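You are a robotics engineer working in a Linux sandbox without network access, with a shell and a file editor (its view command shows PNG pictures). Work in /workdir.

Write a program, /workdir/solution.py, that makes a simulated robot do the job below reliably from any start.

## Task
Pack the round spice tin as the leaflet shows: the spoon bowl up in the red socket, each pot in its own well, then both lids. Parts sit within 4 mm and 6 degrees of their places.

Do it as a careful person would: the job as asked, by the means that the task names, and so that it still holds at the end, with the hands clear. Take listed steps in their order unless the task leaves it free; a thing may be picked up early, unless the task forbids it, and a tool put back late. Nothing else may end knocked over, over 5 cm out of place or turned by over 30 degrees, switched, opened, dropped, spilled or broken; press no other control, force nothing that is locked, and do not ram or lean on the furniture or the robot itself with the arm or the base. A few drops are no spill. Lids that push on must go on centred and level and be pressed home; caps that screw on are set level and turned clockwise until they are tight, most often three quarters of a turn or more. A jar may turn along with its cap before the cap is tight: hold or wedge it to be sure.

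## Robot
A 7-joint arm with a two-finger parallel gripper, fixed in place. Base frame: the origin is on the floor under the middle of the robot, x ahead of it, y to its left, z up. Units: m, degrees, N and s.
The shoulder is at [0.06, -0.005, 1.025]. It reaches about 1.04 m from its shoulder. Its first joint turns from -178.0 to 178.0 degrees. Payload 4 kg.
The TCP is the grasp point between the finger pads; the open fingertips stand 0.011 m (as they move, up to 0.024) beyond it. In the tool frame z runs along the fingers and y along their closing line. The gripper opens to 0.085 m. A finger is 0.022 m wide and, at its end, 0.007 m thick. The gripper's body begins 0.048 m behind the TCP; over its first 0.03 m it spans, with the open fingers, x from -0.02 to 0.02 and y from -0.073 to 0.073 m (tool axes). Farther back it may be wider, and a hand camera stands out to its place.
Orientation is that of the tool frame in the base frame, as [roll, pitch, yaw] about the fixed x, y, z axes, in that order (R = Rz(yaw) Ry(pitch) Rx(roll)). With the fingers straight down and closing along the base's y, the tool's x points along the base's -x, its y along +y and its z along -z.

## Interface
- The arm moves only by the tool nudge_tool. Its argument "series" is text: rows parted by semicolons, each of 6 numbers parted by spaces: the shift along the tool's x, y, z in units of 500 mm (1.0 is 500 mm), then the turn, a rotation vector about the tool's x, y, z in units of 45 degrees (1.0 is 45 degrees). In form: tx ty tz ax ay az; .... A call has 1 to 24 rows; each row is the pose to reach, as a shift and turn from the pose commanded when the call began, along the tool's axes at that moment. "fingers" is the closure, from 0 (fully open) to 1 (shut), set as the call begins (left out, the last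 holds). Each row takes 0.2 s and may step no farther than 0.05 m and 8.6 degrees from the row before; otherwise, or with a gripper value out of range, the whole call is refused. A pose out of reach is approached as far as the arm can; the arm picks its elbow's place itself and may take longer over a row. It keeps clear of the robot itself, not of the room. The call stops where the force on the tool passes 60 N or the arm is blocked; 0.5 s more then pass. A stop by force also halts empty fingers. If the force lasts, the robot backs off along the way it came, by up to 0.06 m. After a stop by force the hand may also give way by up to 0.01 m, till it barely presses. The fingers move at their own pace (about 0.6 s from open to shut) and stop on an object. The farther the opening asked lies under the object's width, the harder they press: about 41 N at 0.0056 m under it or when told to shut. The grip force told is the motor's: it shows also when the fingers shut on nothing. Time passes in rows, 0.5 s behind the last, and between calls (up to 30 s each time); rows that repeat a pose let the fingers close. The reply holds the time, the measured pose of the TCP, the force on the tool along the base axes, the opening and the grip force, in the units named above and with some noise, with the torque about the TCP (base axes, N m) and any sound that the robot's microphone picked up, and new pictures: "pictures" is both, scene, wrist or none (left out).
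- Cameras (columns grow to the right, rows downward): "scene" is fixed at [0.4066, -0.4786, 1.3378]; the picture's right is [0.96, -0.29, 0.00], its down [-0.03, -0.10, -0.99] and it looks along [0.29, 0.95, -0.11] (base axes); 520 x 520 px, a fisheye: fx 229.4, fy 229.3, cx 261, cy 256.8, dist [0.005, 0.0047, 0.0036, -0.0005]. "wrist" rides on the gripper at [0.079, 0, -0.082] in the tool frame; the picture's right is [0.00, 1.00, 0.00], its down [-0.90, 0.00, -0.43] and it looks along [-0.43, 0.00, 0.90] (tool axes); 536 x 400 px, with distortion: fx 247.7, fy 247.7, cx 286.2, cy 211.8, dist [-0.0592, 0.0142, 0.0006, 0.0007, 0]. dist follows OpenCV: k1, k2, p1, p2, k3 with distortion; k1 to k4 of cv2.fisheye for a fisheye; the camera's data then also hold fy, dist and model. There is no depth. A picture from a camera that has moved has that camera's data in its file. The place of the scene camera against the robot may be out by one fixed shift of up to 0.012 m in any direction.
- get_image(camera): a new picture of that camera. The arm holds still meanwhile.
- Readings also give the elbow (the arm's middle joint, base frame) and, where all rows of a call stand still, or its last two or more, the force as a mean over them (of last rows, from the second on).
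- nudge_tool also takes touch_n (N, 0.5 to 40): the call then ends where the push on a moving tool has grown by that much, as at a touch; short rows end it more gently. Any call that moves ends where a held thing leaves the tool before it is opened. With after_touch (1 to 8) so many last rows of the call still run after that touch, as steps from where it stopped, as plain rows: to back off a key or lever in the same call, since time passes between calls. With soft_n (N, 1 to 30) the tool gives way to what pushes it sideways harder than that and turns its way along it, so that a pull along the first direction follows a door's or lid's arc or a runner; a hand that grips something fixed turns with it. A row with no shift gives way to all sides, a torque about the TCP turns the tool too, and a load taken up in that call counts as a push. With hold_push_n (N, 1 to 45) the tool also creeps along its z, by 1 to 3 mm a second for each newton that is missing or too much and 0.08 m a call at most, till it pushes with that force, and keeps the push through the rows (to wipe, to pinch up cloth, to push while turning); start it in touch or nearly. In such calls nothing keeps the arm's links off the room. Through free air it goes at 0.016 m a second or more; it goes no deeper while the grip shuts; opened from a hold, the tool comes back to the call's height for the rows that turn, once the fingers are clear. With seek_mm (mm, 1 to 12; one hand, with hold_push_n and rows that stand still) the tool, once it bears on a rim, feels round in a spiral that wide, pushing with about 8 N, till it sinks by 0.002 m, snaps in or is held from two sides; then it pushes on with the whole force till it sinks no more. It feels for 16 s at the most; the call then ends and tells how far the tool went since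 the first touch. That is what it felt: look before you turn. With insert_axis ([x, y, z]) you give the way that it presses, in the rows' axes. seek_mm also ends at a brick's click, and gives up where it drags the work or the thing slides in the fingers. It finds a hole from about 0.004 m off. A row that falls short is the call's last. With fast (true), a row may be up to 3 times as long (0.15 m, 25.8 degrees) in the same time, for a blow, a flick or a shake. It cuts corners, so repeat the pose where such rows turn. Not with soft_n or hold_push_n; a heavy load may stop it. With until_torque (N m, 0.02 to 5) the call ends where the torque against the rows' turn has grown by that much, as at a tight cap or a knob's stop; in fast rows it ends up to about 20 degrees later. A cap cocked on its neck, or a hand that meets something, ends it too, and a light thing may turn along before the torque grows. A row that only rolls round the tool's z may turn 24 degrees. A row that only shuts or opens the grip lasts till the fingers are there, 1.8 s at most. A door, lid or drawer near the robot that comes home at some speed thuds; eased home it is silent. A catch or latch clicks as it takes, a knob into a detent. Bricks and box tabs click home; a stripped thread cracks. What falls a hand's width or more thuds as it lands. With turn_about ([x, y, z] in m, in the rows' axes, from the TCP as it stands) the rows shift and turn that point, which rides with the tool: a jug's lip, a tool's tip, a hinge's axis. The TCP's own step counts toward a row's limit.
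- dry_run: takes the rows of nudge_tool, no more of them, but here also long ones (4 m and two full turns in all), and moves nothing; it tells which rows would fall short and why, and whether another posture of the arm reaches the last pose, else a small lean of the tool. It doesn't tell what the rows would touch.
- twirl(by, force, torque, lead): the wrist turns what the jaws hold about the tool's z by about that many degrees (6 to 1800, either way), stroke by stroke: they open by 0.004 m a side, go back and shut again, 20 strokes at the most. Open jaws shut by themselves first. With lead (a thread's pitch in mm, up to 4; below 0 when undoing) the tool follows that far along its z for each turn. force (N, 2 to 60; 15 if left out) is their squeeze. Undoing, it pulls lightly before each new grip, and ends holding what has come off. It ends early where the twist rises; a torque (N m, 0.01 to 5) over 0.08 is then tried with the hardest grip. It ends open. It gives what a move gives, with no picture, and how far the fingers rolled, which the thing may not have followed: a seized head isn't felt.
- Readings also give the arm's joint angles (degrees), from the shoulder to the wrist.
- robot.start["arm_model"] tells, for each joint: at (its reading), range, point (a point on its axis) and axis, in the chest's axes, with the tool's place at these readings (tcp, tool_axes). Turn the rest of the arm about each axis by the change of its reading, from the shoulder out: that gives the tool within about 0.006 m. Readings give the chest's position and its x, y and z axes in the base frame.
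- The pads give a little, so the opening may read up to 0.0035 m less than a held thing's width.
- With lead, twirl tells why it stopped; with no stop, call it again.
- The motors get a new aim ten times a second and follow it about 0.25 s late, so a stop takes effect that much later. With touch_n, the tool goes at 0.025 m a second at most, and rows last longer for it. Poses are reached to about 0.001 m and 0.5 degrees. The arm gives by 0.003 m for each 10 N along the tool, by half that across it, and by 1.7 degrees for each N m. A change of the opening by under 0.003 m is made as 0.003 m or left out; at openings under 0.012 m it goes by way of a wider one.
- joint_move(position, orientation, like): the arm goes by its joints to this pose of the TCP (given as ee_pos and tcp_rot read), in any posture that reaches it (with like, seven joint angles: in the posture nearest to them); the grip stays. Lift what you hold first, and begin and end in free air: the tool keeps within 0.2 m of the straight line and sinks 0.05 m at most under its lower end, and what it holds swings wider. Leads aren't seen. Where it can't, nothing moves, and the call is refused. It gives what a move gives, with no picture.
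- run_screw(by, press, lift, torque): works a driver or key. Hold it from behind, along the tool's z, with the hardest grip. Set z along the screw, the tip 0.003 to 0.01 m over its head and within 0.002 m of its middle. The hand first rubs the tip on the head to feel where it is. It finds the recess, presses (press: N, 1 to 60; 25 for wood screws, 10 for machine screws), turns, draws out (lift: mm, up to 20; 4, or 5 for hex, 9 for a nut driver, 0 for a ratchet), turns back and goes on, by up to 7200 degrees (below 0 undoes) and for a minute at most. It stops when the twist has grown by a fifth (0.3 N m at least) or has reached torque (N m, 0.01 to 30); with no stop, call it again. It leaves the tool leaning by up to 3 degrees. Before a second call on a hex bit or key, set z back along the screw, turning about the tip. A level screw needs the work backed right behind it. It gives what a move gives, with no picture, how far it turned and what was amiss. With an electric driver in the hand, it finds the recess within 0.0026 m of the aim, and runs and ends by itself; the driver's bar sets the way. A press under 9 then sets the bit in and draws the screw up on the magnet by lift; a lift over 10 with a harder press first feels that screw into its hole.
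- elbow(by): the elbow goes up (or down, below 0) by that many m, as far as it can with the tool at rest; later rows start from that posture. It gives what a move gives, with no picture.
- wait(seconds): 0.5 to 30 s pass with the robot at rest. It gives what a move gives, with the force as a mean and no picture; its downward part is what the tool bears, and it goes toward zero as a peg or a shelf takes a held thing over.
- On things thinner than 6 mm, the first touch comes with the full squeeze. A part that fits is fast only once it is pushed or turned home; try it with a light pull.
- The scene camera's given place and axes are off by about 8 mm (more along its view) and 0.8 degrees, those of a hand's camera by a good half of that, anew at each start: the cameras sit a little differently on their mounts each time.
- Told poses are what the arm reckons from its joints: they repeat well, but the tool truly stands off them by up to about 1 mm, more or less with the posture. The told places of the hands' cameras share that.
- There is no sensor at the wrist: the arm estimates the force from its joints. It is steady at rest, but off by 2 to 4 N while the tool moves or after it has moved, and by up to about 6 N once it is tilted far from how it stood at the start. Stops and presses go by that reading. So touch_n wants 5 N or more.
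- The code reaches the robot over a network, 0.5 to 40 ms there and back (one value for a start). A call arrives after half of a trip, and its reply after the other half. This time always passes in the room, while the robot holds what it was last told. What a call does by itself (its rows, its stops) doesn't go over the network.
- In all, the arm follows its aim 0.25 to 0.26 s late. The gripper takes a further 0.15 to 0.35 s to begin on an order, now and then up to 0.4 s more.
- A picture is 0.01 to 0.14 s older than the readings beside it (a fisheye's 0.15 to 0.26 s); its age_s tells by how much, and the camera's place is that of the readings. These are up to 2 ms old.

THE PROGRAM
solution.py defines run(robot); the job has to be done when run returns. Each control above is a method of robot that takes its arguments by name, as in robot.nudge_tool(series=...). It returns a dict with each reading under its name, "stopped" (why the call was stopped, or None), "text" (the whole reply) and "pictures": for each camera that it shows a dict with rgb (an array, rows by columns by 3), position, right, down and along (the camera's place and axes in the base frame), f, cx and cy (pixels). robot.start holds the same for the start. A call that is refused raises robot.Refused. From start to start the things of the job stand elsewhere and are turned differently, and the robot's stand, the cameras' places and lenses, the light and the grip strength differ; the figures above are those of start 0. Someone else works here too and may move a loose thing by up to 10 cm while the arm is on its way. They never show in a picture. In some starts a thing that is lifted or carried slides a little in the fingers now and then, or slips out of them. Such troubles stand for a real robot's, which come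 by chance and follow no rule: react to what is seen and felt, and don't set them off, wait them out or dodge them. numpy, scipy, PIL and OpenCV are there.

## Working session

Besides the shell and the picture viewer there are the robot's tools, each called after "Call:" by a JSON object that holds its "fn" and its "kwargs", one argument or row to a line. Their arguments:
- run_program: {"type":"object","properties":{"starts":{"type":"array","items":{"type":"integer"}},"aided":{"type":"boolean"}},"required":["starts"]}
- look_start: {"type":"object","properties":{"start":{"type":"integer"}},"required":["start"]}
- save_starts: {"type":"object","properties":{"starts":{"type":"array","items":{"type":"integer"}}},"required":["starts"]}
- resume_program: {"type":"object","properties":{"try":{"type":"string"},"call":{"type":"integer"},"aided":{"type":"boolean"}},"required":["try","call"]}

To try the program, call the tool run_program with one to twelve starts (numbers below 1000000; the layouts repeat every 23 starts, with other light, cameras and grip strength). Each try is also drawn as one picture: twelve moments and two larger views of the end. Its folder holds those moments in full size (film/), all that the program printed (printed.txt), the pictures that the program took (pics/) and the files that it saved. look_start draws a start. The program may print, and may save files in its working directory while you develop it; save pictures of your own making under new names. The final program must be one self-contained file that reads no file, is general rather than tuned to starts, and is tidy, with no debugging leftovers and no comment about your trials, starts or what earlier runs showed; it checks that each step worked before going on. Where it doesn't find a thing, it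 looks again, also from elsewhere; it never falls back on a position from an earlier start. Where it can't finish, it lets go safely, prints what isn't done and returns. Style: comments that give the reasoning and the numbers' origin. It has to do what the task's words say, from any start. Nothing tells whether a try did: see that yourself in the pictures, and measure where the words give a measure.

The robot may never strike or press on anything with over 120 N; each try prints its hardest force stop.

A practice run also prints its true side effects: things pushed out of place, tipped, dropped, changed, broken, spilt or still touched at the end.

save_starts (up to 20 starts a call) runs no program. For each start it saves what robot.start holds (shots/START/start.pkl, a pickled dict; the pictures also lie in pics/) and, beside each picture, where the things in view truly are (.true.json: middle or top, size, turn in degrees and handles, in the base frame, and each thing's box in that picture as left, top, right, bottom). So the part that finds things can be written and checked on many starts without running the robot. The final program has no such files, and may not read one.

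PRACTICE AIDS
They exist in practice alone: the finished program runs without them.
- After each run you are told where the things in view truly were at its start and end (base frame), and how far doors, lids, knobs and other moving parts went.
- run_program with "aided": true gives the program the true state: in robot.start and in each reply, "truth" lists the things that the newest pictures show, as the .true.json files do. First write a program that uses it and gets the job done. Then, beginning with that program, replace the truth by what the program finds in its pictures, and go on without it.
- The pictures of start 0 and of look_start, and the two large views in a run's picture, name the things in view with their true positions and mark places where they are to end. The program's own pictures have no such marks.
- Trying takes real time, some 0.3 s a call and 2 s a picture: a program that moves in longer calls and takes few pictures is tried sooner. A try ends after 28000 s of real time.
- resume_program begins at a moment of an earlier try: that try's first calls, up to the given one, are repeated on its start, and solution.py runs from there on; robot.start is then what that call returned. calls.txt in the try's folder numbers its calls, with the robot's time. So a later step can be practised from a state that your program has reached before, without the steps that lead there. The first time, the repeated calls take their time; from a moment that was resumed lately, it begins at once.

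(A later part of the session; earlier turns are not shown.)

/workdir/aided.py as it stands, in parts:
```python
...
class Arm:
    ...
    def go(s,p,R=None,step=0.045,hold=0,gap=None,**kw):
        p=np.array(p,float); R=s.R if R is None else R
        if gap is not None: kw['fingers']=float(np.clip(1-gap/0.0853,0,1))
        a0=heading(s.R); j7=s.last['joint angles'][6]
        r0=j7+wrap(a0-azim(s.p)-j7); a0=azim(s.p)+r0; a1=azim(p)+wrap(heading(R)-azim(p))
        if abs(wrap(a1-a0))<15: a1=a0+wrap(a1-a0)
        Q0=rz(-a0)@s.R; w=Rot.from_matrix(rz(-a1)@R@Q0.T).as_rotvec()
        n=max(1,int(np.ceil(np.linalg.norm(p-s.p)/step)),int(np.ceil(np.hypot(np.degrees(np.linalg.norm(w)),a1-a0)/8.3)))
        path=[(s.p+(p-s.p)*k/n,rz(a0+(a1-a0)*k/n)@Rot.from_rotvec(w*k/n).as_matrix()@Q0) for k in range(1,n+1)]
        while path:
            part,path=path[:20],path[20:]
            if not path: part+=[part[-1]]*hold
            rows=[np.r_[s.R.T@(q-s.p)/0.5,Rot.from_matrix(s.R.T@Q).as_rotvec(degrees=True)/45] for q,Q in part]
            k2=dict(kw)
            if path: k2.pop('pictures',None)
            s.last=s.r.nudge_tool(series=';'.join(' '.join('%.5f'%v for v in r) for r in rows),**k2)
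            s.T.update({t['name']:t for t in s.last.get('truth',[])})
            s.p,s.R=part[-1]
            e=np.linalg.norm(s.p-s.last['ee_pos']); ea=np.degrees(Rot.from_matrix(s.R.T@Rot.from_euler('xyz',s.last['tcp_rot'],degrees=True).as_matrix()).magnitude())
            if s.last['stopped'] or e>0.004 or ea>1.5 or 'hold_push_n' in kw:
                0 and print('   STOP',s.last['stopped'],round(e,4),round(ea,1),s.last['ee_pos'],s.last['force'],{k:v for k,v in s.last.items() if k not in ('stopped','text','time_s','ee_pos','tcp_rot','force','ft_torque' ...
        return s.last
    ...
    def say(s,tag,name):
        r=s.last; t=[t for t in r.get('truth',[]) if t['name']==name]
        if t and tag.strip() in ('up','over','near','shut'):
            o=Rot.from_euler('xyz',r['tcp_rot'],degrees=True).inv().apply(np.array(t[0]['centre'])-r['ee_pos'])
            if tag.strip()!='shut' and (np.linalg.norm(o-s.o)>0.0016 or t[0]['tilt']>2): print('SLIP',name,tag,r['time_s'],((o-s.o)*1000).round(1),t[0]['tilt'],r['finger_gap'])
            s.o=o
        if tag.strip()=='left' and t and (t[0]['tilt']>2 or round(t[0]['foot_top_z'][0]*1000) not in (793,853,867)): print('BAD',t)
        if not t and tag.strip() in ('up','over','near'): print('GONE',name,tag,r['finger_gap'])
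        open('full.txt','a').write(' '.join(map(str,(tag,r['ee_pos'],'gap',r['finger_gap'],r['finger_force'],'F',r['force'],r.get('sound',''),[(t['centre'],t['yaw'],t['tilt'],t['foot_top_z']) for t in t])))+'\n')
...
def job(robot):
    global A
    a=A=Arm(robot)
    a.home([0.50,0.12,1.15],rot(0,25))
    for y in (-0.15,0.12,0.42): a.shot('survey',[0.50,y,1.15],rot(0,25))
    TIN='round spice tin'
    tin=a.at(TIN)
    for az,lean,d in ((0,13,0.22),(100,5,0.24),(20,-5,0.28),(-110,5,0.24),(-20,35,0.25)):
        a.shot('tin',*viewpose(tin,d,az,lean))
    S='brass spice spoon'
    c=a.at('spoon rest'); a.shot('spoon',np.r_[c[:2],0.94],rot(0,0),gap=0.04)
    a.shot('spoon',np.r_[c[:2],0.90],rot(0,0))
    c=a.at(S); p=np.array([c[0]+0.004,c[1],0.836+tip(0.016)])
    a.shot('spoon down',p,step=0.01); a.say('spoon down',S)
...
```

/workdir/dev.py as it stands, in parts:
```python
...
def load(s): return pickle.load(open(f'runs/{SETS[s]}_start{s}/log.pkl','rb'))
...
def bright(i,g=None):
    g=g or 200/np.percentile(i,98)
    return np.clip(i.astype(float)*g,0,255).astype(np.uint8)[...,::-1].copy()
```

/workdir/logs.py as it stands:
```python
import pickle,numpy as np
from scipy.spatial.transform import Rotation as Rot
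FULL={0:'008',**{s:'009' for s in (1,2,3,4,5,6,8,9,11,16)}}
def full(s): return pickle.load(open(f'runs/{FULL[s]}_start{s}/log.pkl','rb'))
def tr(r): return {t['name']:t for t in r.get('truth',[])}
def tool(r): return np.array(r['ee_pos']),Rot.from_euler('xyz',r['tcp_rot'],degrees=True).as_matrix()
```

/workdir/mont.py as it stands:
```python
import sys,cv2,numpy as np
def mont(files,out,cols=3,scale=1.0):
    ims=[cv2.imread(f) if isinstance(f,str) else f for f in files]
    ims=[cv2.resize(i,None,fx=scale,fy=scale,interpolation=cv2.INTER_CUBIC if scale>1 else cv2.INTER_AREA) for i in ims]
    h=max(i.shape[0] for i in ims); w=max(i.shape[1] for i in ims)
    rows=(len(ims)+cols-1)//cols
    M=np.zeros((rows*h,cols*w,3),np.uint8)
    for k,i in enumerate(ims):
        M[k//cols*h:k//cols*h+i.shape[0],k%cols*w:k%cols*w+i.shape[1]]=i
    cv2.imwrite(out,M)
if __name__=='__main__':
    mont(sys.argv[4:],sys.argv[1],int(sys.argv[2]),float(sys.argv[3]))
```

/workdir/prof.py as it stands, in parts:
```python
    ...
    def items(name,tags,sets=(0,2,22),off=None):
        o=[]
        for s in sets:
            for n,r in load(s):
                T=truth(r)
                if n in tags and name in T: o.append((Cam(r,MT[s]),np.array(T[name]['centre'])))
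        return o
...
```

```bash
cd /workdir; mkdir -p src; cat > src/a_base.py <<'E'
import itertools

import cv2
import numpy as np
from scipy.optimize import least_squares, linear_sum_assignment
from scipy.spatial.transform import Rotation

UP = np.array([0.0, 0.0, 1.0])
SHOULDER = np.array([0.06, -0.005, 1.025])


def wrap(angle):
    return (angle + 180) % 360 - 180


def unit(angle):
    """Level unit vector(s) at that many degrees from the base's x."""
    a = np.radians(angle)
    return np.stack([np.cos(a), np.sin(a), np.zeros_like(a)], -1)


def bearing(v):
    return np.degrees(np.arctan2(v[1], v[0]))


def level(v):
    return np.linalg.norm(np.asarray(v)[..., :2], axis=-1)


def turn(axis, angle):
    return Rotation.from_euler(axis, angle, degrees=True).as_matrix()


def attitude(side, lean):
    """Tool axes with the camera on `side` and the fingers tipped toward it by `lean`."""
    return turn('z', side) @ turn('y', -lean) @ np.diag([1.0, -1.0, -1.0])


def pose_of(reply):
    return np.array(reply['ee_pos']), turn('xyz', reply['tcp_rot'])


def fingertip(gap):
    """How far the tips stand beyond the TCP: the pads ride on 57 mm links, 11 mm when open."""
    return 0.011 + np.sqrt(0.0571 ** 2 - (0.0376 - (0.085 - gap) / 2) ** 2) - 0.0437


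def hand_boxes(gap):
    """One half of the gripper as boxes (half width in x, y range, z range), tool frame."""
    y, z = gap / 2, fingertip(gap)
    return [(0.011, (y, y + 0.008), (z - 0.038, z)),                      # pad
            (0.0195, (y, y + 0.015), (z - 0.056, z - 0.039)),             # knuckle
            (0.014, (y, y + 0.020), (z - 0.045, z - 0.034)),              # finger, lower end
            (0.014, (y, y + 0.032), (z - 0.060, z - 0.044)),              # finger, outer joint
            (0.0195, (max(y - 0.02, 0.006), 0.05 + y / 2), (z - 0.075, z - 0.056)),
            (0.020, (0.0, 0.073), (-0.078, z - 0.075))]                   # links
E
cat > src/b_vision.py <<'E'


def edge_field(rgb, seen):
    """Per pixel: edge direction as a doubled-angle vector of length 0..1, and whether it is seen.

    Each edge is weighed against its surroundings and the picture's own grain, so that the faint
    outline of the clear lid counts like a glaring one, whatever the light.
    """
    img = cv2.GaussianBlur(rgb.astype(np.float32), (0, 0), 0.9)
    gx, gy = cv2.Scharr(img, -1, 1, 0), cv2.Scharr(img, -1, 0, 1)
    xx, yy, xy = (gx * gx).sum(2), (gy * gy).sum(2), (gx * gy).sum(2)
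    power = xx + yy
    grain = np.percentile(power[seen], 30) if seen.any() else 1.0
    weight = seen / (0.5 * power + 1.5 * cv2.GaussianBlur(power, (0, 0), 2.5) + 6 * grain + 1e-3)
    return np.dstack([(xx - yy) * weight, 2 * xy * weight, seen]).astype(np.float32)


class View:
    """A picture of the hand camera, with the camera's place in the base frame."""

    def __init__(self, reply, mount):
        pic = reply['pictures']['wrist']
        self.rgb = np.ascontiguousarray(pic['rgb'], np.uint8)
        self.lens = np.array([[pic['f'], 0, pic['cx']], [0, pic.get('fy', pic['f']), pic['cy']], [0, 0, 1.0]])
        self.dist = np.array(pic.get('dist', np.zeros(5)), float)
        u, _, vt = np.linalg.svd(np.c_[pic['right'], pic['down'], pic['along']])
        self.told = np.array(pic['position']), u @ vt
        self.tcp, self.tool = pose_of(reply)
        self.gap = reply['finger_gap']
        self.remount(mount)

    def remount(self, mount):
        """mount: the camera's true shift and turn from its told place, in its own axes."""
        eye, axes = self.told
        self.eye = eye + axes @ mount[:3]
        self.axes = axes @ Rotation.from_rotvec(mount[3:]).as_matrix()
        self.fields = {}
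        self.seen = np.ones(self.rgb.shape[:2], bool)
        for sign in (1, -1):
            for x, ys, zs in hand_boxes(self.gap):
                corners = np.array(list(itertools.product((-x, x), sign * np.array(ys), zs)))
                self.hide(self.tcp + corners @ self.tool.T)

    def hide(self, points):
        """Marks the pixels that the hull of these points covers as not to be trusted."""
        cover = np.zeros(self.seen.shape, np.uint8)
        hull = cv2.convexHull(np.round(self.project(points)).astype(np.int32))
        cv2.fillConvexPoly(cover, hull, 1)
        self.seen = self.seen & (cv2.dilate(cover, np.ones((7, 7), np.uint8)) == 0)
        self.fields = {}

    def project(self, points):
        q = (points - self.eye) @ self.axes
        z = np.maximum(q[..., 2], 0.005)
        x, y = q[..., 0] / z, q[..., 1] / z
        r2 = np.minimum(x * x + y * y, 4.0)     # the lens model holds only inside the picture
        k1, k2, p1, p2, k3 = self.dist
        g = 1 + r2 * (k1 + r2 * (k2 + r2 * k3))
        u = x * g + 2 * p1 * x * y + p2 * (r2 + 2 * x * x)
        v = y * g + 2 * p2 * x * y + p1 * (r2 + 2 * y * y)
        return np.stack([u * self.lens[0, 0] + self.lens[0, 2], v * self.lens[1, 1] + self.lens[1, 2]], -1)

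    def rays(self, pixels):
        """Unit rays through these pixels, in the camera's axes."""
        flat = cv2.undistortPointsIter(np.asarray(pixels, float).reshape(-1, 1, 2), self.lens, self.dist,
                                       None, None, (cv2.TERM_CRITERIA_COUNT, 20, 0))[:, 0]
        d = np.c_[flat, np.ones(len(flat))]
        return d / np.linalg.norm(d, axis=1, keepdims=True)

    def sample(self, image, points):
        """The image's values at a two-dimensional array of points; zero outside the picture."""
        return cv2.remap(image, self.project(points).astype(np.float32), None, cv2.INTER_LINEAR)

    def colours(self, points):
        """Colours at these points, and which of them are seen."""
        return self.sample(self.rgb, points), self.sample(self.seen.astype(np.float32), points) > 0.99

    def field(self, blur):
        if blur not in self.fields:
            self.fields[blur] = (cv2.GaussianBlur(self.field(0), (0, 0), blur) if blur
                                 else edge_field(self.rgb, self.seen))
        return self.fields[blur]


def calibrate(views):
    """Finds how the camera truly sits on its mount (told only to some 10 mm and 1 degree).

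    With the right mount, the rays to a speck of the table from any two arm poses meet.
    """
    sift = cv2.SIFT_create(nfeatures=1500, contrastThreshold=0.015)
    specks = []
    for view in views:
        grey = cv2.cvtColor(view.rgb, cv2.COLOR_RGB2GRAY)
        grey = cv2.convertScaleAbs(grey, alpha=200 / max(np.percentile(grey, 98), 1))
        keys, marks = sift.detectAndCompute(grey, view.seen.astype(np.uint8))
        if len(keys) > 10:
            # OpenCV's SIFT doubles the picture first, which shifts its points by a quarter pixel.
            specks.append((view.told, view.rays(np.array([k.pt for k in keys]) - 0.25), marks))
    pairs = []
    for (told_a, rays_a, marks_a), (told_b, rays_b, marks_b) in itertools.combinations(specks, 2):
        if 0.03 < np.linalg.norm(told_a[0] - told_b[0]) < 0.35:
            match = np.array([(m.queryIdx, m.trainIdx) for m, n in cv2.BFMatcher().knnMatch(marks_a, marks_b, k=2)
                              if m.distance < 0.65 * n.distance])
            if len(match) >= 8:
                pairs.append((told_a, rays_a[match[:, 0]], told_b, rays_b[match[:, 1]]))

    def misses(mount):
        twist = Rotation.from_rotvec(mount[3:]).as_matrix()
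        out = [mount / np.repeat([0.02, 0.03], 3) * 0.1]      # keeps a poorly shown figure near zero
        for (eye_a, axes_a), a, (eye_b, axes_b), b in pairs:
            a, b = a @ (axes_a @ twist).T, b @ (axes_b @ twist).T
            base = eye_b - eye_a + (axes_b - axes_a) @ mount[:3]
            na, nb = np.cross(base, a), np.cross(base, b)
            out.append(views[0].lens[0, 0] * (na * b).sum(1) / np.sqrt((na ** 2 + nb ** 2).sum(1)))
        return np.concatenate(out)

    mount = np.zeros(6)
    for pixels in (3, 1, 0.4):
        mount = least_squares(misses, mount, loss='cauchy', f_scale=pixels, x_scale=0.001).x
    return mount, int((np.abs(misses(mount)) < 0.5).sum())


def cylinder(top, axis, radius, length, eye, count=48):
    """The round part of the outline that K cylinders show: points and tangents, K x count x 3."""
    u = np.cross(axis, [0.6, 0.64, -0.48])      # any vector that no axis here is parallel to
    u /= np.linalg.norm(u, axis=-1, keepdims=True)
    v = np.cross(axis, u)
    c, s = unit(np.arange(count) * 360.0 / count).T[:2, :, None]
    normal = u[..., None, :] * c + v[..., None, :] * s
    points = top[:, None] + radius * normal
    facing = ((eye - points) * normal).sum(-1, keepdims=True) > 0
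    tangent = v[..., None, :] * c - u[..., None, :] * s
    return points - facing * length * axis[..., None, :], np.broadcast_to(tangent, points.shape)


def support(views, outline, poses, blur=0):
    """For each pose, how well the pictures' edges follow the outline: 0 by chance, at best about 0.8."""
    total = seen = size = 0
    for view in views:
        parts = outline(poses, view.eye)
        points, tangents = (np.concatenate(p, 1) for p in zip(*parts))
        pixels = view.project(points)
        du, dv = np.moveaxis(view.project(points + 1e-4 * tangents) - pixels, -1, 0)
        field = cv2.remap(view.field(blur), pixels.astype(np.float32), None, cv2.INTER_LINEAR)
        along = (field[..., 0] * (dv * dv - du * du) - field[..., 1] * 2 * du * dv) / (du * du + dv * dv + 1e-12)
        total = total + along.sum(1)
        seen = seen + field[..., 2].sum(1)
        size += points.shape[1]
    # A pose gains nothing by hiding: what counts as seen is never under a quarter of the outline.
    return total / np.maximum(seen, size / 4)


def fit(views, outline, guess, spread, blurs=(2, 2, 1, 1, 0, 0, 0, 0)):
    """The pose near `guess` that the edges support best, and that support.

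    Draws poses round the guess, keeps the best tenth and draws again, on ever sharper edges.
    """
    rng = np.random.default_rng(0)
    mean, cover = np.array(guess, float), np.diag(np.square(spread))
    for blur in blurs:
        poses = rng.multivariate_normal(mean, cover, 240, method='eigh')
        best = poses[np.argsort(-support(views, outline, poses, blur))[:24]]
        cover = 0.75 * (best - mean).T @ (best - mean) / len(best) + 0.1 * cover
        mean = best.mean(0)
    return mean, float(support(views, outline, mean[None])[0])
E
cat src/a_base.py src/b_vision.py > core.py
cat > cal.py <<'E'
from logs import *
import core,time,dev
from core import *
M={}
for s in FULL:
    L=full(s); t=time.time()
    V=[View(r,np.zeros(6)) for n,r in L[:8]]
    m,n=calibrate(V); t=time.time()-t
    V=[View(r,np.zeros(6)) for n,r in L if n in('survey','tin','spoon') or n.endswith('hover') or n.endswith('left')]
    m2,n2=calibrate(V); M[s]=(m,m2)
    print(s,n,round(t,1),(m[:3]*1000).round(1),np.degrees(m[3:]).round(2),'| all',n2,((m2-m)[:3]*1000).round(1),np.degrees((m2-m)[3:]).round(2))
pickle.dump(M,open('m2.pkl','wb'))
E
python cal.py
```

```text
0 443 0.9 [-0.5  8.1 -7.6] [-0.52 -0.06  0.57] | all 6433 [-0.7 -0.1 -0.6] [-0.01  0.04 -0.03]
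1 409 0.8 [-6.4 -4.4  1.5] [-0.46  0.17 -0.22] | all 3038 [-0.  -0.5  1.1] [-0.04  0.02 -0.07]
2 641 0.8 [-3.4  0.   4.2] [ 0.24 -0.05 -0.34] | all 8207 [ 0.   0.1 -0.8] [-0.   -0.01  0.04]
3 981 0.9 [-2.3 -6.9 -6.2] [-0.71  0.07 -0.33] | all 8218 [-0.1  0.2 -0.5] [0.   0.   0.01]
4 814 0.7 [2.3 2.5 2.3] [-0.03 -0.19 -0.31] | all 4142 [ 0.1 -0.3  1.8] [ 0.   -0.   -0.02]
5 912 0.8 [ 5.5 -3.6 -9.1] [ 0.06  0.12 -0.45] | all 7914 [-0.2 -0.2  1.5] [-0.    0.01 -0.04]
6 1081 0.8 [-1.6  0.9 -6.7] [-0.23  0.11 -0.32] | all 7909 [-0.1  0.  -0.1] [-0.01  0.01 -0.01]
8 459 0.8 [-0.2 -1.5  7.9] [ 0.46 -0.03  0.25] | all 4019 [ 0.4 -0.  -0.7] [-0.01 -0.02 -0.01]
9 341 0.8 [ 0.9 -2.1  5.7] [ 0.02  0.39 -0.  ] | all 2682 [-0.1  0.3 -0.7] [ 0.01 -0.02  0.02]
11 788 0.7 [ 1.9 -0.8 -3. ] [-0.38  0.1   0.72] | all 5792 [0.  0.2 0.2] [ 0.    0.   -0.07]
16 673 0.7 [ 0.4  1.5 12.5] [-0.29  0.27 -0.44] | all 7053 [ 0.1  0.2 -0.4] [ 0.   -0.04  0.05]
```

```bash
cd /workdir; python - <<'E'
from logs import *
from core import *
from dev import bright,mont
M=pickle.load(open('m2.pkl','rb'))
ims=[]
for s,names in ((9,['survey','red spice pot hover','red spice pot over']),(0,['survey','spoon over','steel tin lid near']),(4,['spoon down','black spice pot over','clear inner lid near'])):
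    D=dict(full(s))
    for n in names:
        v=View(D[n],M[s][1]); im=bright(v.rgb,2.2)
        cs,_=cv2.findContours((~v.seen).astype(np.uint8),cv2.RETR_LIST,cv2.CHAIN_APPROX_NONE); cv2.drawContours(im,cs,-1,(0,0,255),1)
        ims.append(im)
        if s==4:
            f=v.field(0); ims.append(cv2.cvtColor(np.clip(np.hypot(f[...,0],f[...,1])*255,0,255).astype(np.uint8),cv2.COLOR_GRAY2BGR))
mont(ims,'v/a.png',3,1.0)
E
```

```text
(no output)
```

View /workdir/v/a.png

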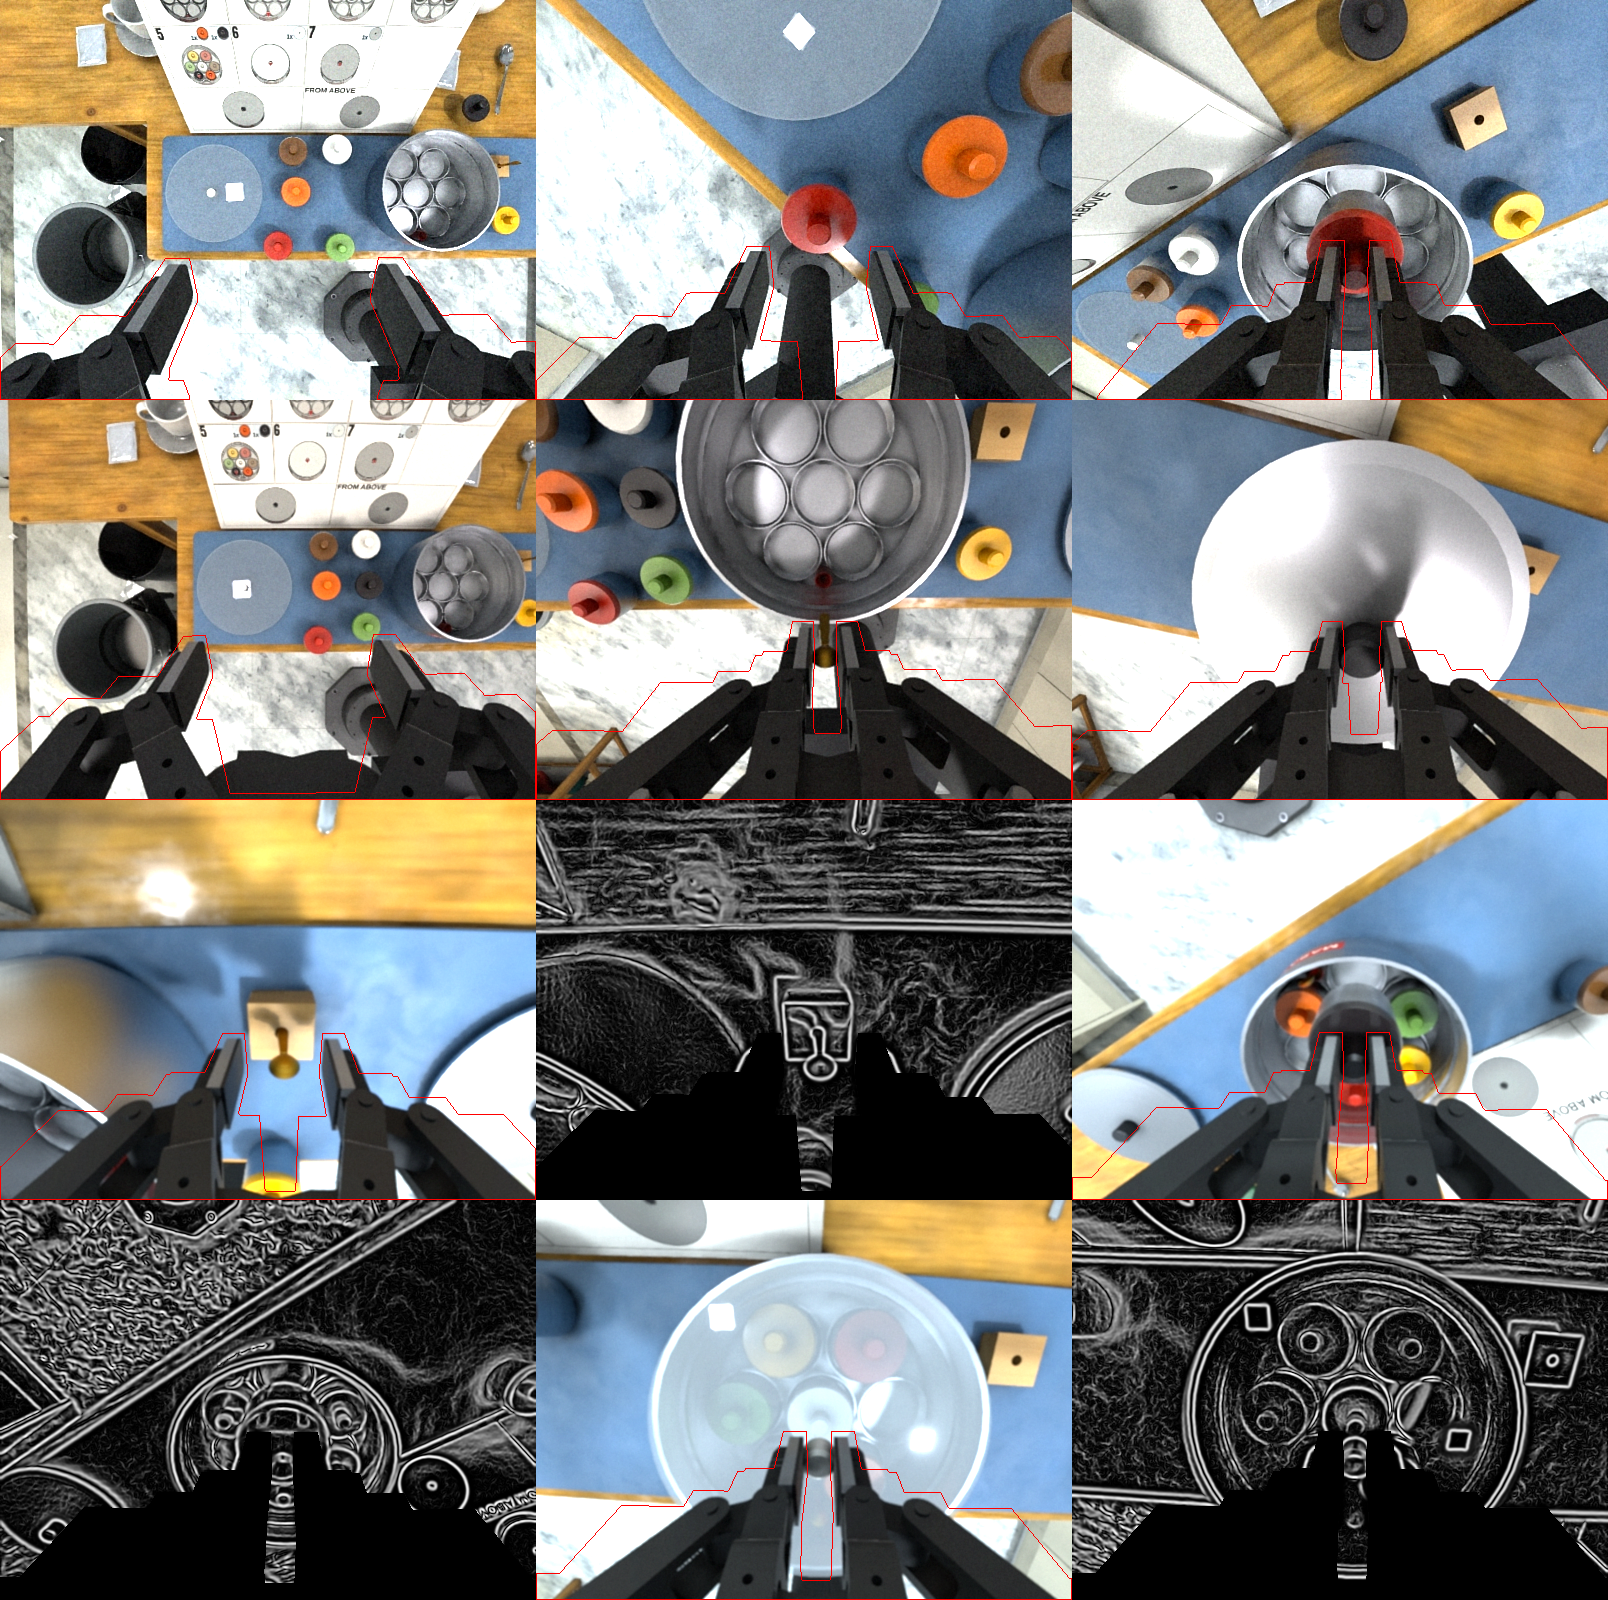

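```bash
cd /workdir; python - <<'E'
import re
s=open('src/a_base.py').read()
i=s.index('def hand_boxes')
s=s[:i]+'''def hand_parts(gap):
    """The fingers at this opening as convex pieces, each as its corners in the tool frame."""
    y, z = gap / 2, fingertip(gap)
    pieces = [(0.0110, [(y, z), (y + 0.007, z), (y + 0.009, z - 0.038), (y, z - 0.038)]),         # pad
              (0.0140, [(y + 0.008, z - 0.030), (y + 0.031, z - 0.046), (y + 0.031, z - 0.056),
                        (y + 0.003, z - 0.050)]),                                                 # finger
              (0.0195, [(y + 0.002, z - 0.040), (y + 0.015, z - 0.040), (0.024, -0.078), (0.006, -0.078)]),
              (0.0140, [(y + 0.018, z - 0.047), (y + 0.031, z - 0.047), (0.073, -0.072), (0.04, -0.09)])]
    return [np.array([(x, sign * py, pz) for x in (-half, half) for py, pz in profile])
            for half, profile in pieces for sign in (1, -1)]
'''
open('src/a_base.py','w').write(s)
s=open('src/b_vision.py').read()
s=s.replace('''        for sign in (1, -1):
            for x, ys, zs in hand_boxes(self.gap):
                corners = np.array(list(itertools.product((-x, x), sign * np.array(ys), zs)))
                self.hide(self.tcp + corners @ self.tool.T)
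''','''        for corners in hand_parts(self.gap):
            self.hide(self.tcp + corners @ self.tool.T)
''')
open('src/b_vision.py','w').write(s)
E
cat src/a_base.py src/b_vision.py > core.py
cat > sweep.py <<'E'
from logs import *
from core import *
from dev import mont
M=pickle.load(open('m2.pkl','rb'))
def ring(r,dz,part):
    def f(poses,eye):
        p,t=cylinder(poses[:,:3]+UP*dz,UP,r,0,eye,48)
        return [(p,t)]
    return f
def rzmap(v,c,rs,zs):
    out=np.zeros((2,len(zs),len(rs))); cnt=np.zeros(2)
    n=unit(np.arange(72)*5.); t=np.cross(UP,n)
    for i,z in enumerate(zs):
        P=c+UP*z+rs[:,None,None]*n
        px=v.project(P); d=v.project(P+1e-4*t)-px; du,dv=d[...,0],d[...,1]
        f=cv2.remap(v.field(0),px.astype(np.float32),None,cv2.INTER_LINEAR)
        al=(f[...,0]*(dv*dv-du*du)-f[...,1]*2*du*dv)/(du*du+dv*dv)
        face=((v.eye-P)*n).sum(-1)>0
        out[0,i]=(al*face).sum(1); out[1,i]=(al*~face).sum(1)
    return out
cfg={'tin':('round spice tin',lambda n:n in('tin','spoon over'),(0.086,0.096,0),np.arange(0.08,0.104,0.00025),np.arange(0.095,-0.005,-0.0005)),
 'pot':('spice pot',lambda n:n.endswith('hover') or n=='spoon' or n=='spoon down',(0.0385,0.0255,0.0055),np.arange(0.004,0.03,0.00025),np.arange(0.062,-0.005,-0.00025)),
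 'clear':('clear inner lid',lambda n:n.startswith('clear') and n.split()[-1] in('hover','down') or n=='survey',(0.003,0.092,0.003),np.r_[np.arange(0.004,0.012,0.00025),np.arange(0.084,0.1,0.00025)],np.arange(0.025,-0.005,-0.00025)),
 'steel':('steel tin lid',lambda n:n.startswith('steel') and n.split()[-1] in('hover','down') or n=='survey',(0.010,0.097,0.002),np.r_[np.arange(0.008,0.016,0.00025),np.arange(0.084,0.1,0.00025)],np.arange(0.042,-0.005,-0.00025))}
ims=[]
for key,(name,sel,(h,r0,ln),rs,zs) in cfg.items():
    A=0
    for s in (0,2,3,5,6,8,9,16):
        for n,r in full(s):
            if not sel(n): continue
            v=View(r,M[s][1])
            for t in r['truth']:
                if not t['name'].endswith(name) or t['tilt']>1: continue
                c=np.r_[t['centre'][:2],t['foot_top_z'][0]]
                if round(c[2],3)!=0.789 or np.linalg.norm(c-v.eye)>(0.25 if key=='pot' else 0.5): continue
                p,sc=fit([v],lambda q,e:[cylinder(np.c_[q,np.full(len(q),c[2]+h)],UP,r0,ln,e)],c[:2],[0.0005,0.0005],(0,0,0))
                if sc<0.3: continue
                c[:2]=p; A=A+rzmap(v,c,rs,zs)
    for k in (0,1):
        im=cv2.applyColorMap((np.clip(A[k]/A[k].max(),0,1)*255).astype(np.uint8),cv2.COLORMAP_INFERNO)
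        im=cv2.resize(im,(380,760),interpolation=cv2.INTER_LINEAR)
        for j,r in enumerate(rs):
            if abs(r*1000/4-round(r*1000/4))<0.01: cv2.putText(im,'%d'%round(r*1000),(int((j+.5)/len(rs)*380)-6,750),0,0.4,(255,255,255)); cv2.line(im,(int((j+.5)/len(rs)*380),752),(int((j+.5)/len(rs)*380),760),(255,255,255))
        for j,z in enumerate(zs):
            if abs(z*1000/5-round(z*1000/5))<0.01: cv2.putText(im,'-%d'%round(z*1000),(0,int((j+.5)/len(zs)*760)+4),0,0.4,(255,255,255))
        cv2.putText(im,key+(' facing',' away')[k],(100,15),0,0.5,(255,255,255)); ims.append(im)
        from scipy.ndimage import maximum_filter
        pk=np.argwhere((A[k]==maximum_filter(A[k],(15,7)))&(A[k]>0.3*A[k].max()))
        print(key,('facing','away')[k],[(round(rs[j]*1000,1),round(zs[i]*1000,1),round(A[k][i,j]/A[k].max(),2)) for i,j in pk])
mont(ims,'v/a.png',4,1.0)
E
time python sweep.py | sed 's/np.float64//g'
```

```text
tin facing [((92.5), (88.0), (0.54)), ((89.3), (83.5), (0.84)), ((89.3), (74.5), (0.84)), ((95.5), (69.5), (0.38)), ((89.0), (66.0), (0.85)), ((95.5), (65.5), (0.38)), ((92.0), (54.5), (0.53)), ((84.8), (53.5), (0.92)), ((81.8), (45.5), (0.77)), ((84.2), (31.0), (0.88)), ((95.3), (26.0), (0.39)), ((84.0), (22.5), (0.88)), ((88.3), (16.5), (1.0)), ((91.3), (11.5), (0.52)), ((83.5), (3.5), (0.93)), ((95.0), (1.0), (0.39)), ((80.2), (-4.5), (0.83))]
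tin away [((92.8), (85.5), (1.0)), ((96.0), (85.5), (0.96)), ((88.5), (72.0), (0.37)), ((89.0), (64.0), (0.54)), ((97.0), (63.0), (0.31)), ((93.3), (62.5), (0.42)), ((97.0), (54.0), (0.4)), ((93.8), (53.5), (0.45)), ((92.5), (6.0), (0.5))]
pot facing [((5.0), (56.0), (0.71)), ((7.0), (53.5), (0.84)), ((25.5), (40.7), (0.76)), ((7.0), (38.2), (0.85)), ((24.8), (32.2), (1.0)), ((7.0), (26.2), (0.54)), ((24.5), (4.2), (0.4)), ((27.5), (2.7), (0.45)), ((23.8), (-4.3), (0.45))]
pot away [((5.5), (56.5), (0.48)), ((7.5), (54.2), (0.47)), ((25.0), (38.2), (1.0))]
clear facing [((6.3), (18.2), (0.65)), ((8.0), (15.0), (1.0)), ((8.3), (1.5), (0.45))]
clear away [((6.3), (17.2), (0.56)), ((8.3), (13.7), (0.59)), ((92.3), (1.7), (1.0))]
steel facing [((12.0), (38.8), (0.6)), ((9.8), (35.0), (0.52)), ((12.3), (34.0), (0.64)), ((11.8), (15.0), (1.0))]
steel away [((12.0), (33.5), (0.66)), ((87.5), (10.7), (0.56)), ((97.0), (10.5), (1.0))]
real	0m39.610s
user	0m38.950s
sys	0m0.805s
```

View /workdir/v/a.png

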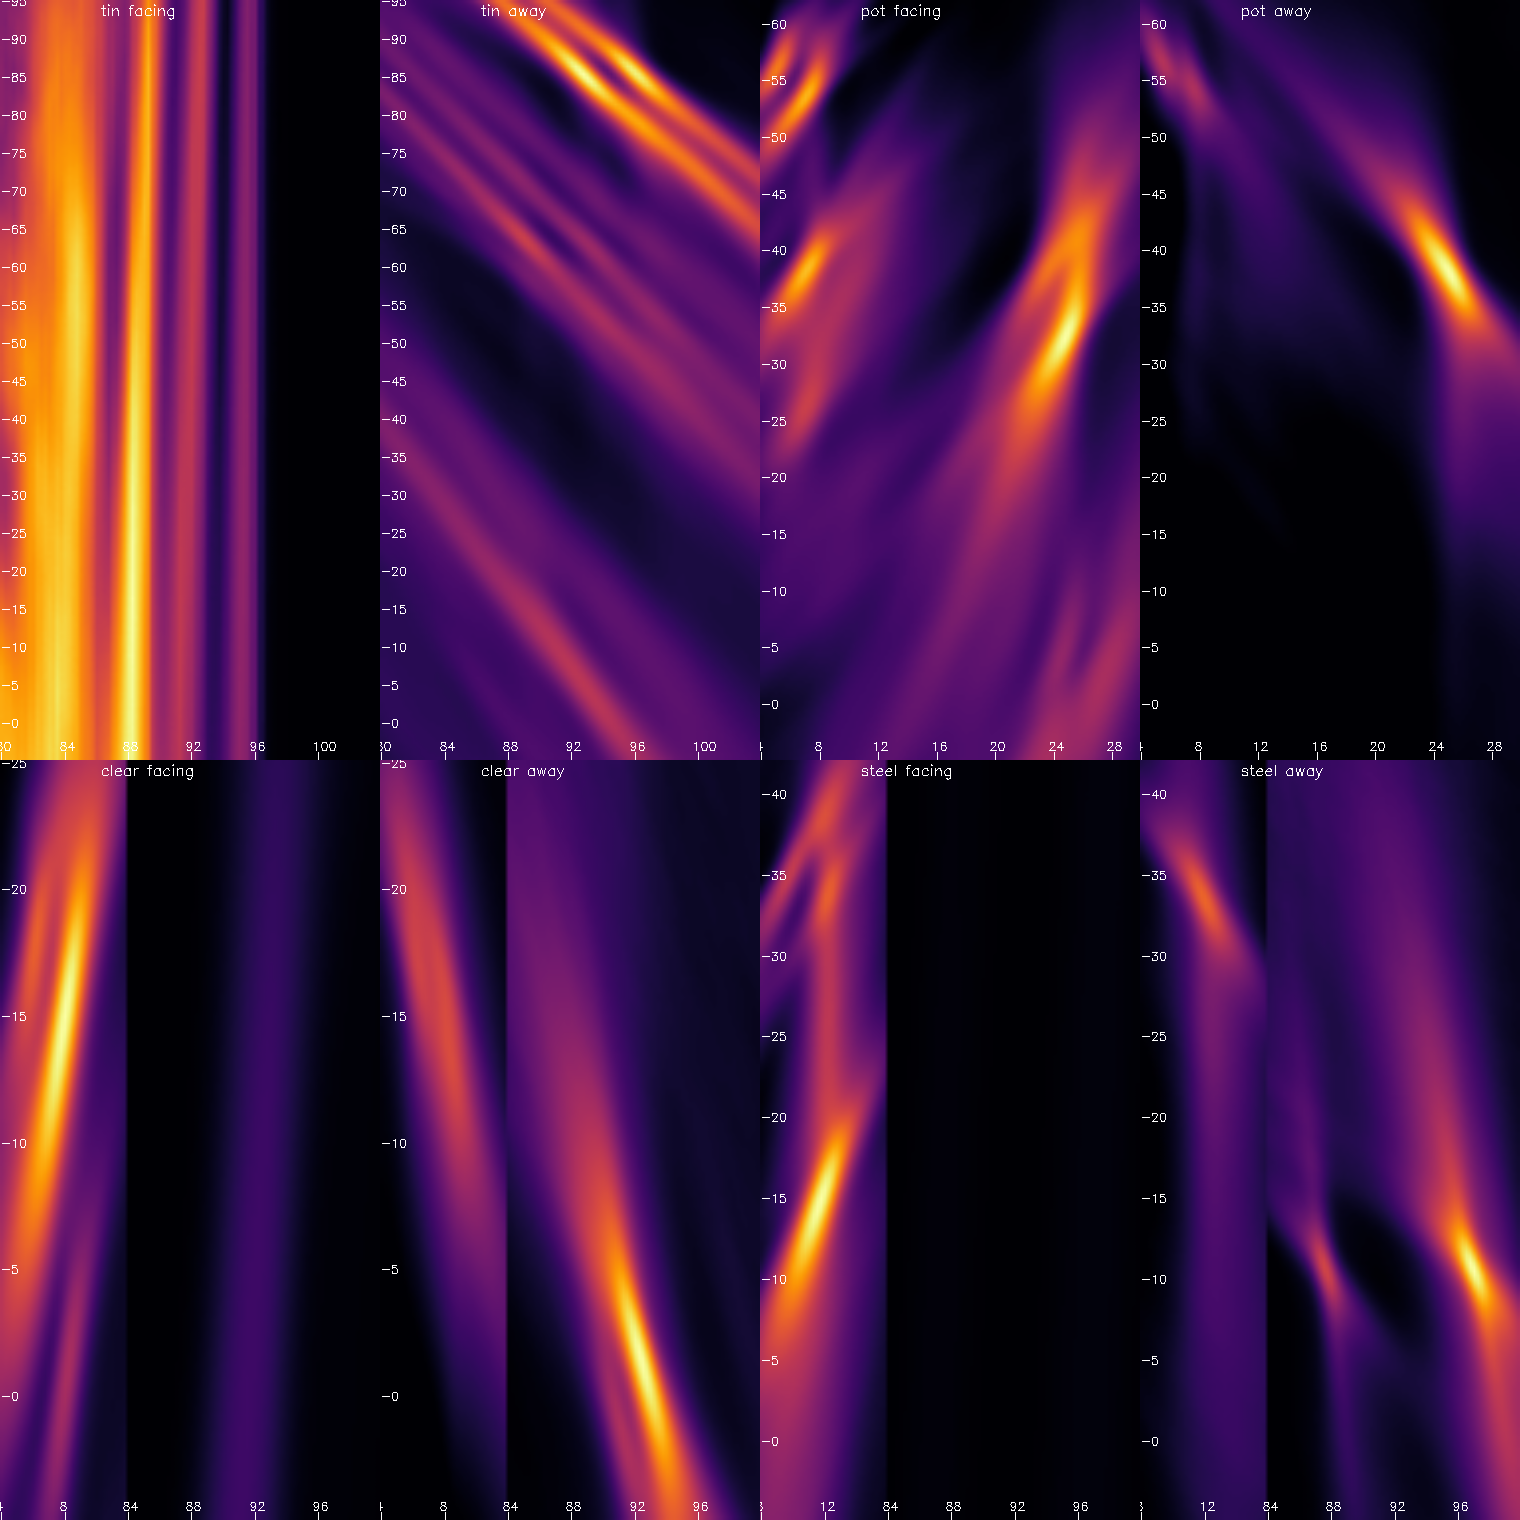

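```bash
cd /workdir; cat > sweep2.py <<'E'
exec(open('sweep.py').read().split('cfg=')[0])
from scipy.ndimage import maximum_filter
rs1,zs1=np.arange(0.02,0.034,0.0002),np.arange(0.03,-0.002,-0.00025)
rs2,zs2=np.arange(0.002,0.012,0.0002),np.arange(0.04,0.0,-0.00025)
A=B=0
for s in (0,2,3,5,6,8,9,16):
    for n,r in full(s):
        if n not in('tin','spoon over'): continue
        v=View(r,M[s][1]); t=tr(r)['round spice tin']; c=np.r_[t['centre'][:2],0.789]
        p,sc=fit([v],lambda q,e:[cylinder(np.c_[q,np.full(len(q),c[2]+0.0857)],UP,r0,0,e) for r0 in (0.0928,0.096)],c[:2],[0.0005,0.0005],(0,0,0))
        c[:2]=p; out=t['yaw']-90
        for a in range(30,360,60): A=A+rzmap(v,c+unit(out+a)*0.061,rs1,zs1)
        B=B+rzmap(v,c+unit(out)*0.078,rs2,zs2)
ims=[]
for key,A,rs,zs in (('well',A,rs1,zs1),('socket',B,rs2,zs2)):
    for k in (0,1):
        im=cv2.applyColorMap((np.clip(A[k]/A[k].max(),0,1)*255).astype(np.uint8),cv2.COLORMAP_INFERNO); ims.append(cv2.resize(im,(300,400)))
        pk=np.argwhere((A[k]==maximum_filter(A[k],(15,7)))&(A[k]>0.3*A[k].max()))
        print(key,('facing','away')[k],[(round(rs[j]*1000,1),round(zs[i]*1000,1),round(A[k][i,j]/A.max(),2)) for i,j in pk])
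import dev
MM=pickle.load(open('mounts.pkl','rb'))
def crop(r,m,c,half=50):
    v=View(r,m); u=v.project(np.array(c)); im=cv2.getRectSubPix(dev.bright(v.rgb,2.0),(2*half*3//4,2*half),tuple(map(float,u)))
    return cv2.resize(im,(300,400),interpolation=cv2.INTER_CUBIC)
for s in (9,):
    for n,r in dev.load(s):
        if n=='spoon': ims.append(crop(r,MM[s],tr(r)['brass spice spoon']['centre'],40))
for s,names in ((9,('spoon','spoon down','spoon up','spoon near')),(2,('spoon over','spoon near','spoon in')),(1,('spoon','spoon near')),(11,('spoon','spoon over','spoon near'))):
    D=dict(full(s))
    for n in names: ims.append(crop(D[n],M[s][1],tr(D[n])['brass spice spoon']['centre'],50))
mont(ims,'v/a.png',5,1.0)
E
python sweep2.py | sed 's/np.float64//g'
```

```text
well facing [((30.0), (16.0), (0.44)), ((33.2), (13.2), (0.23)), ((25.4), (11.0), (0.67)), ((27.8), (10.2), (0.39)), ((27.6), (-1.8), (0.39))]
well away [((27.8), (19.2), (0.95)), ((33.4), (18.0), (0.4)), ((30.0), (13.7), (1.0)), ((25.8), (4.0), (0.84)), ((21.6), (1.7), (0.61))]
socket facing [((7.0), (29.0), (0.88)), ((7.6), (1.7), (0.58))]
socket away [((7.4), (28.7), (1.0))]
```

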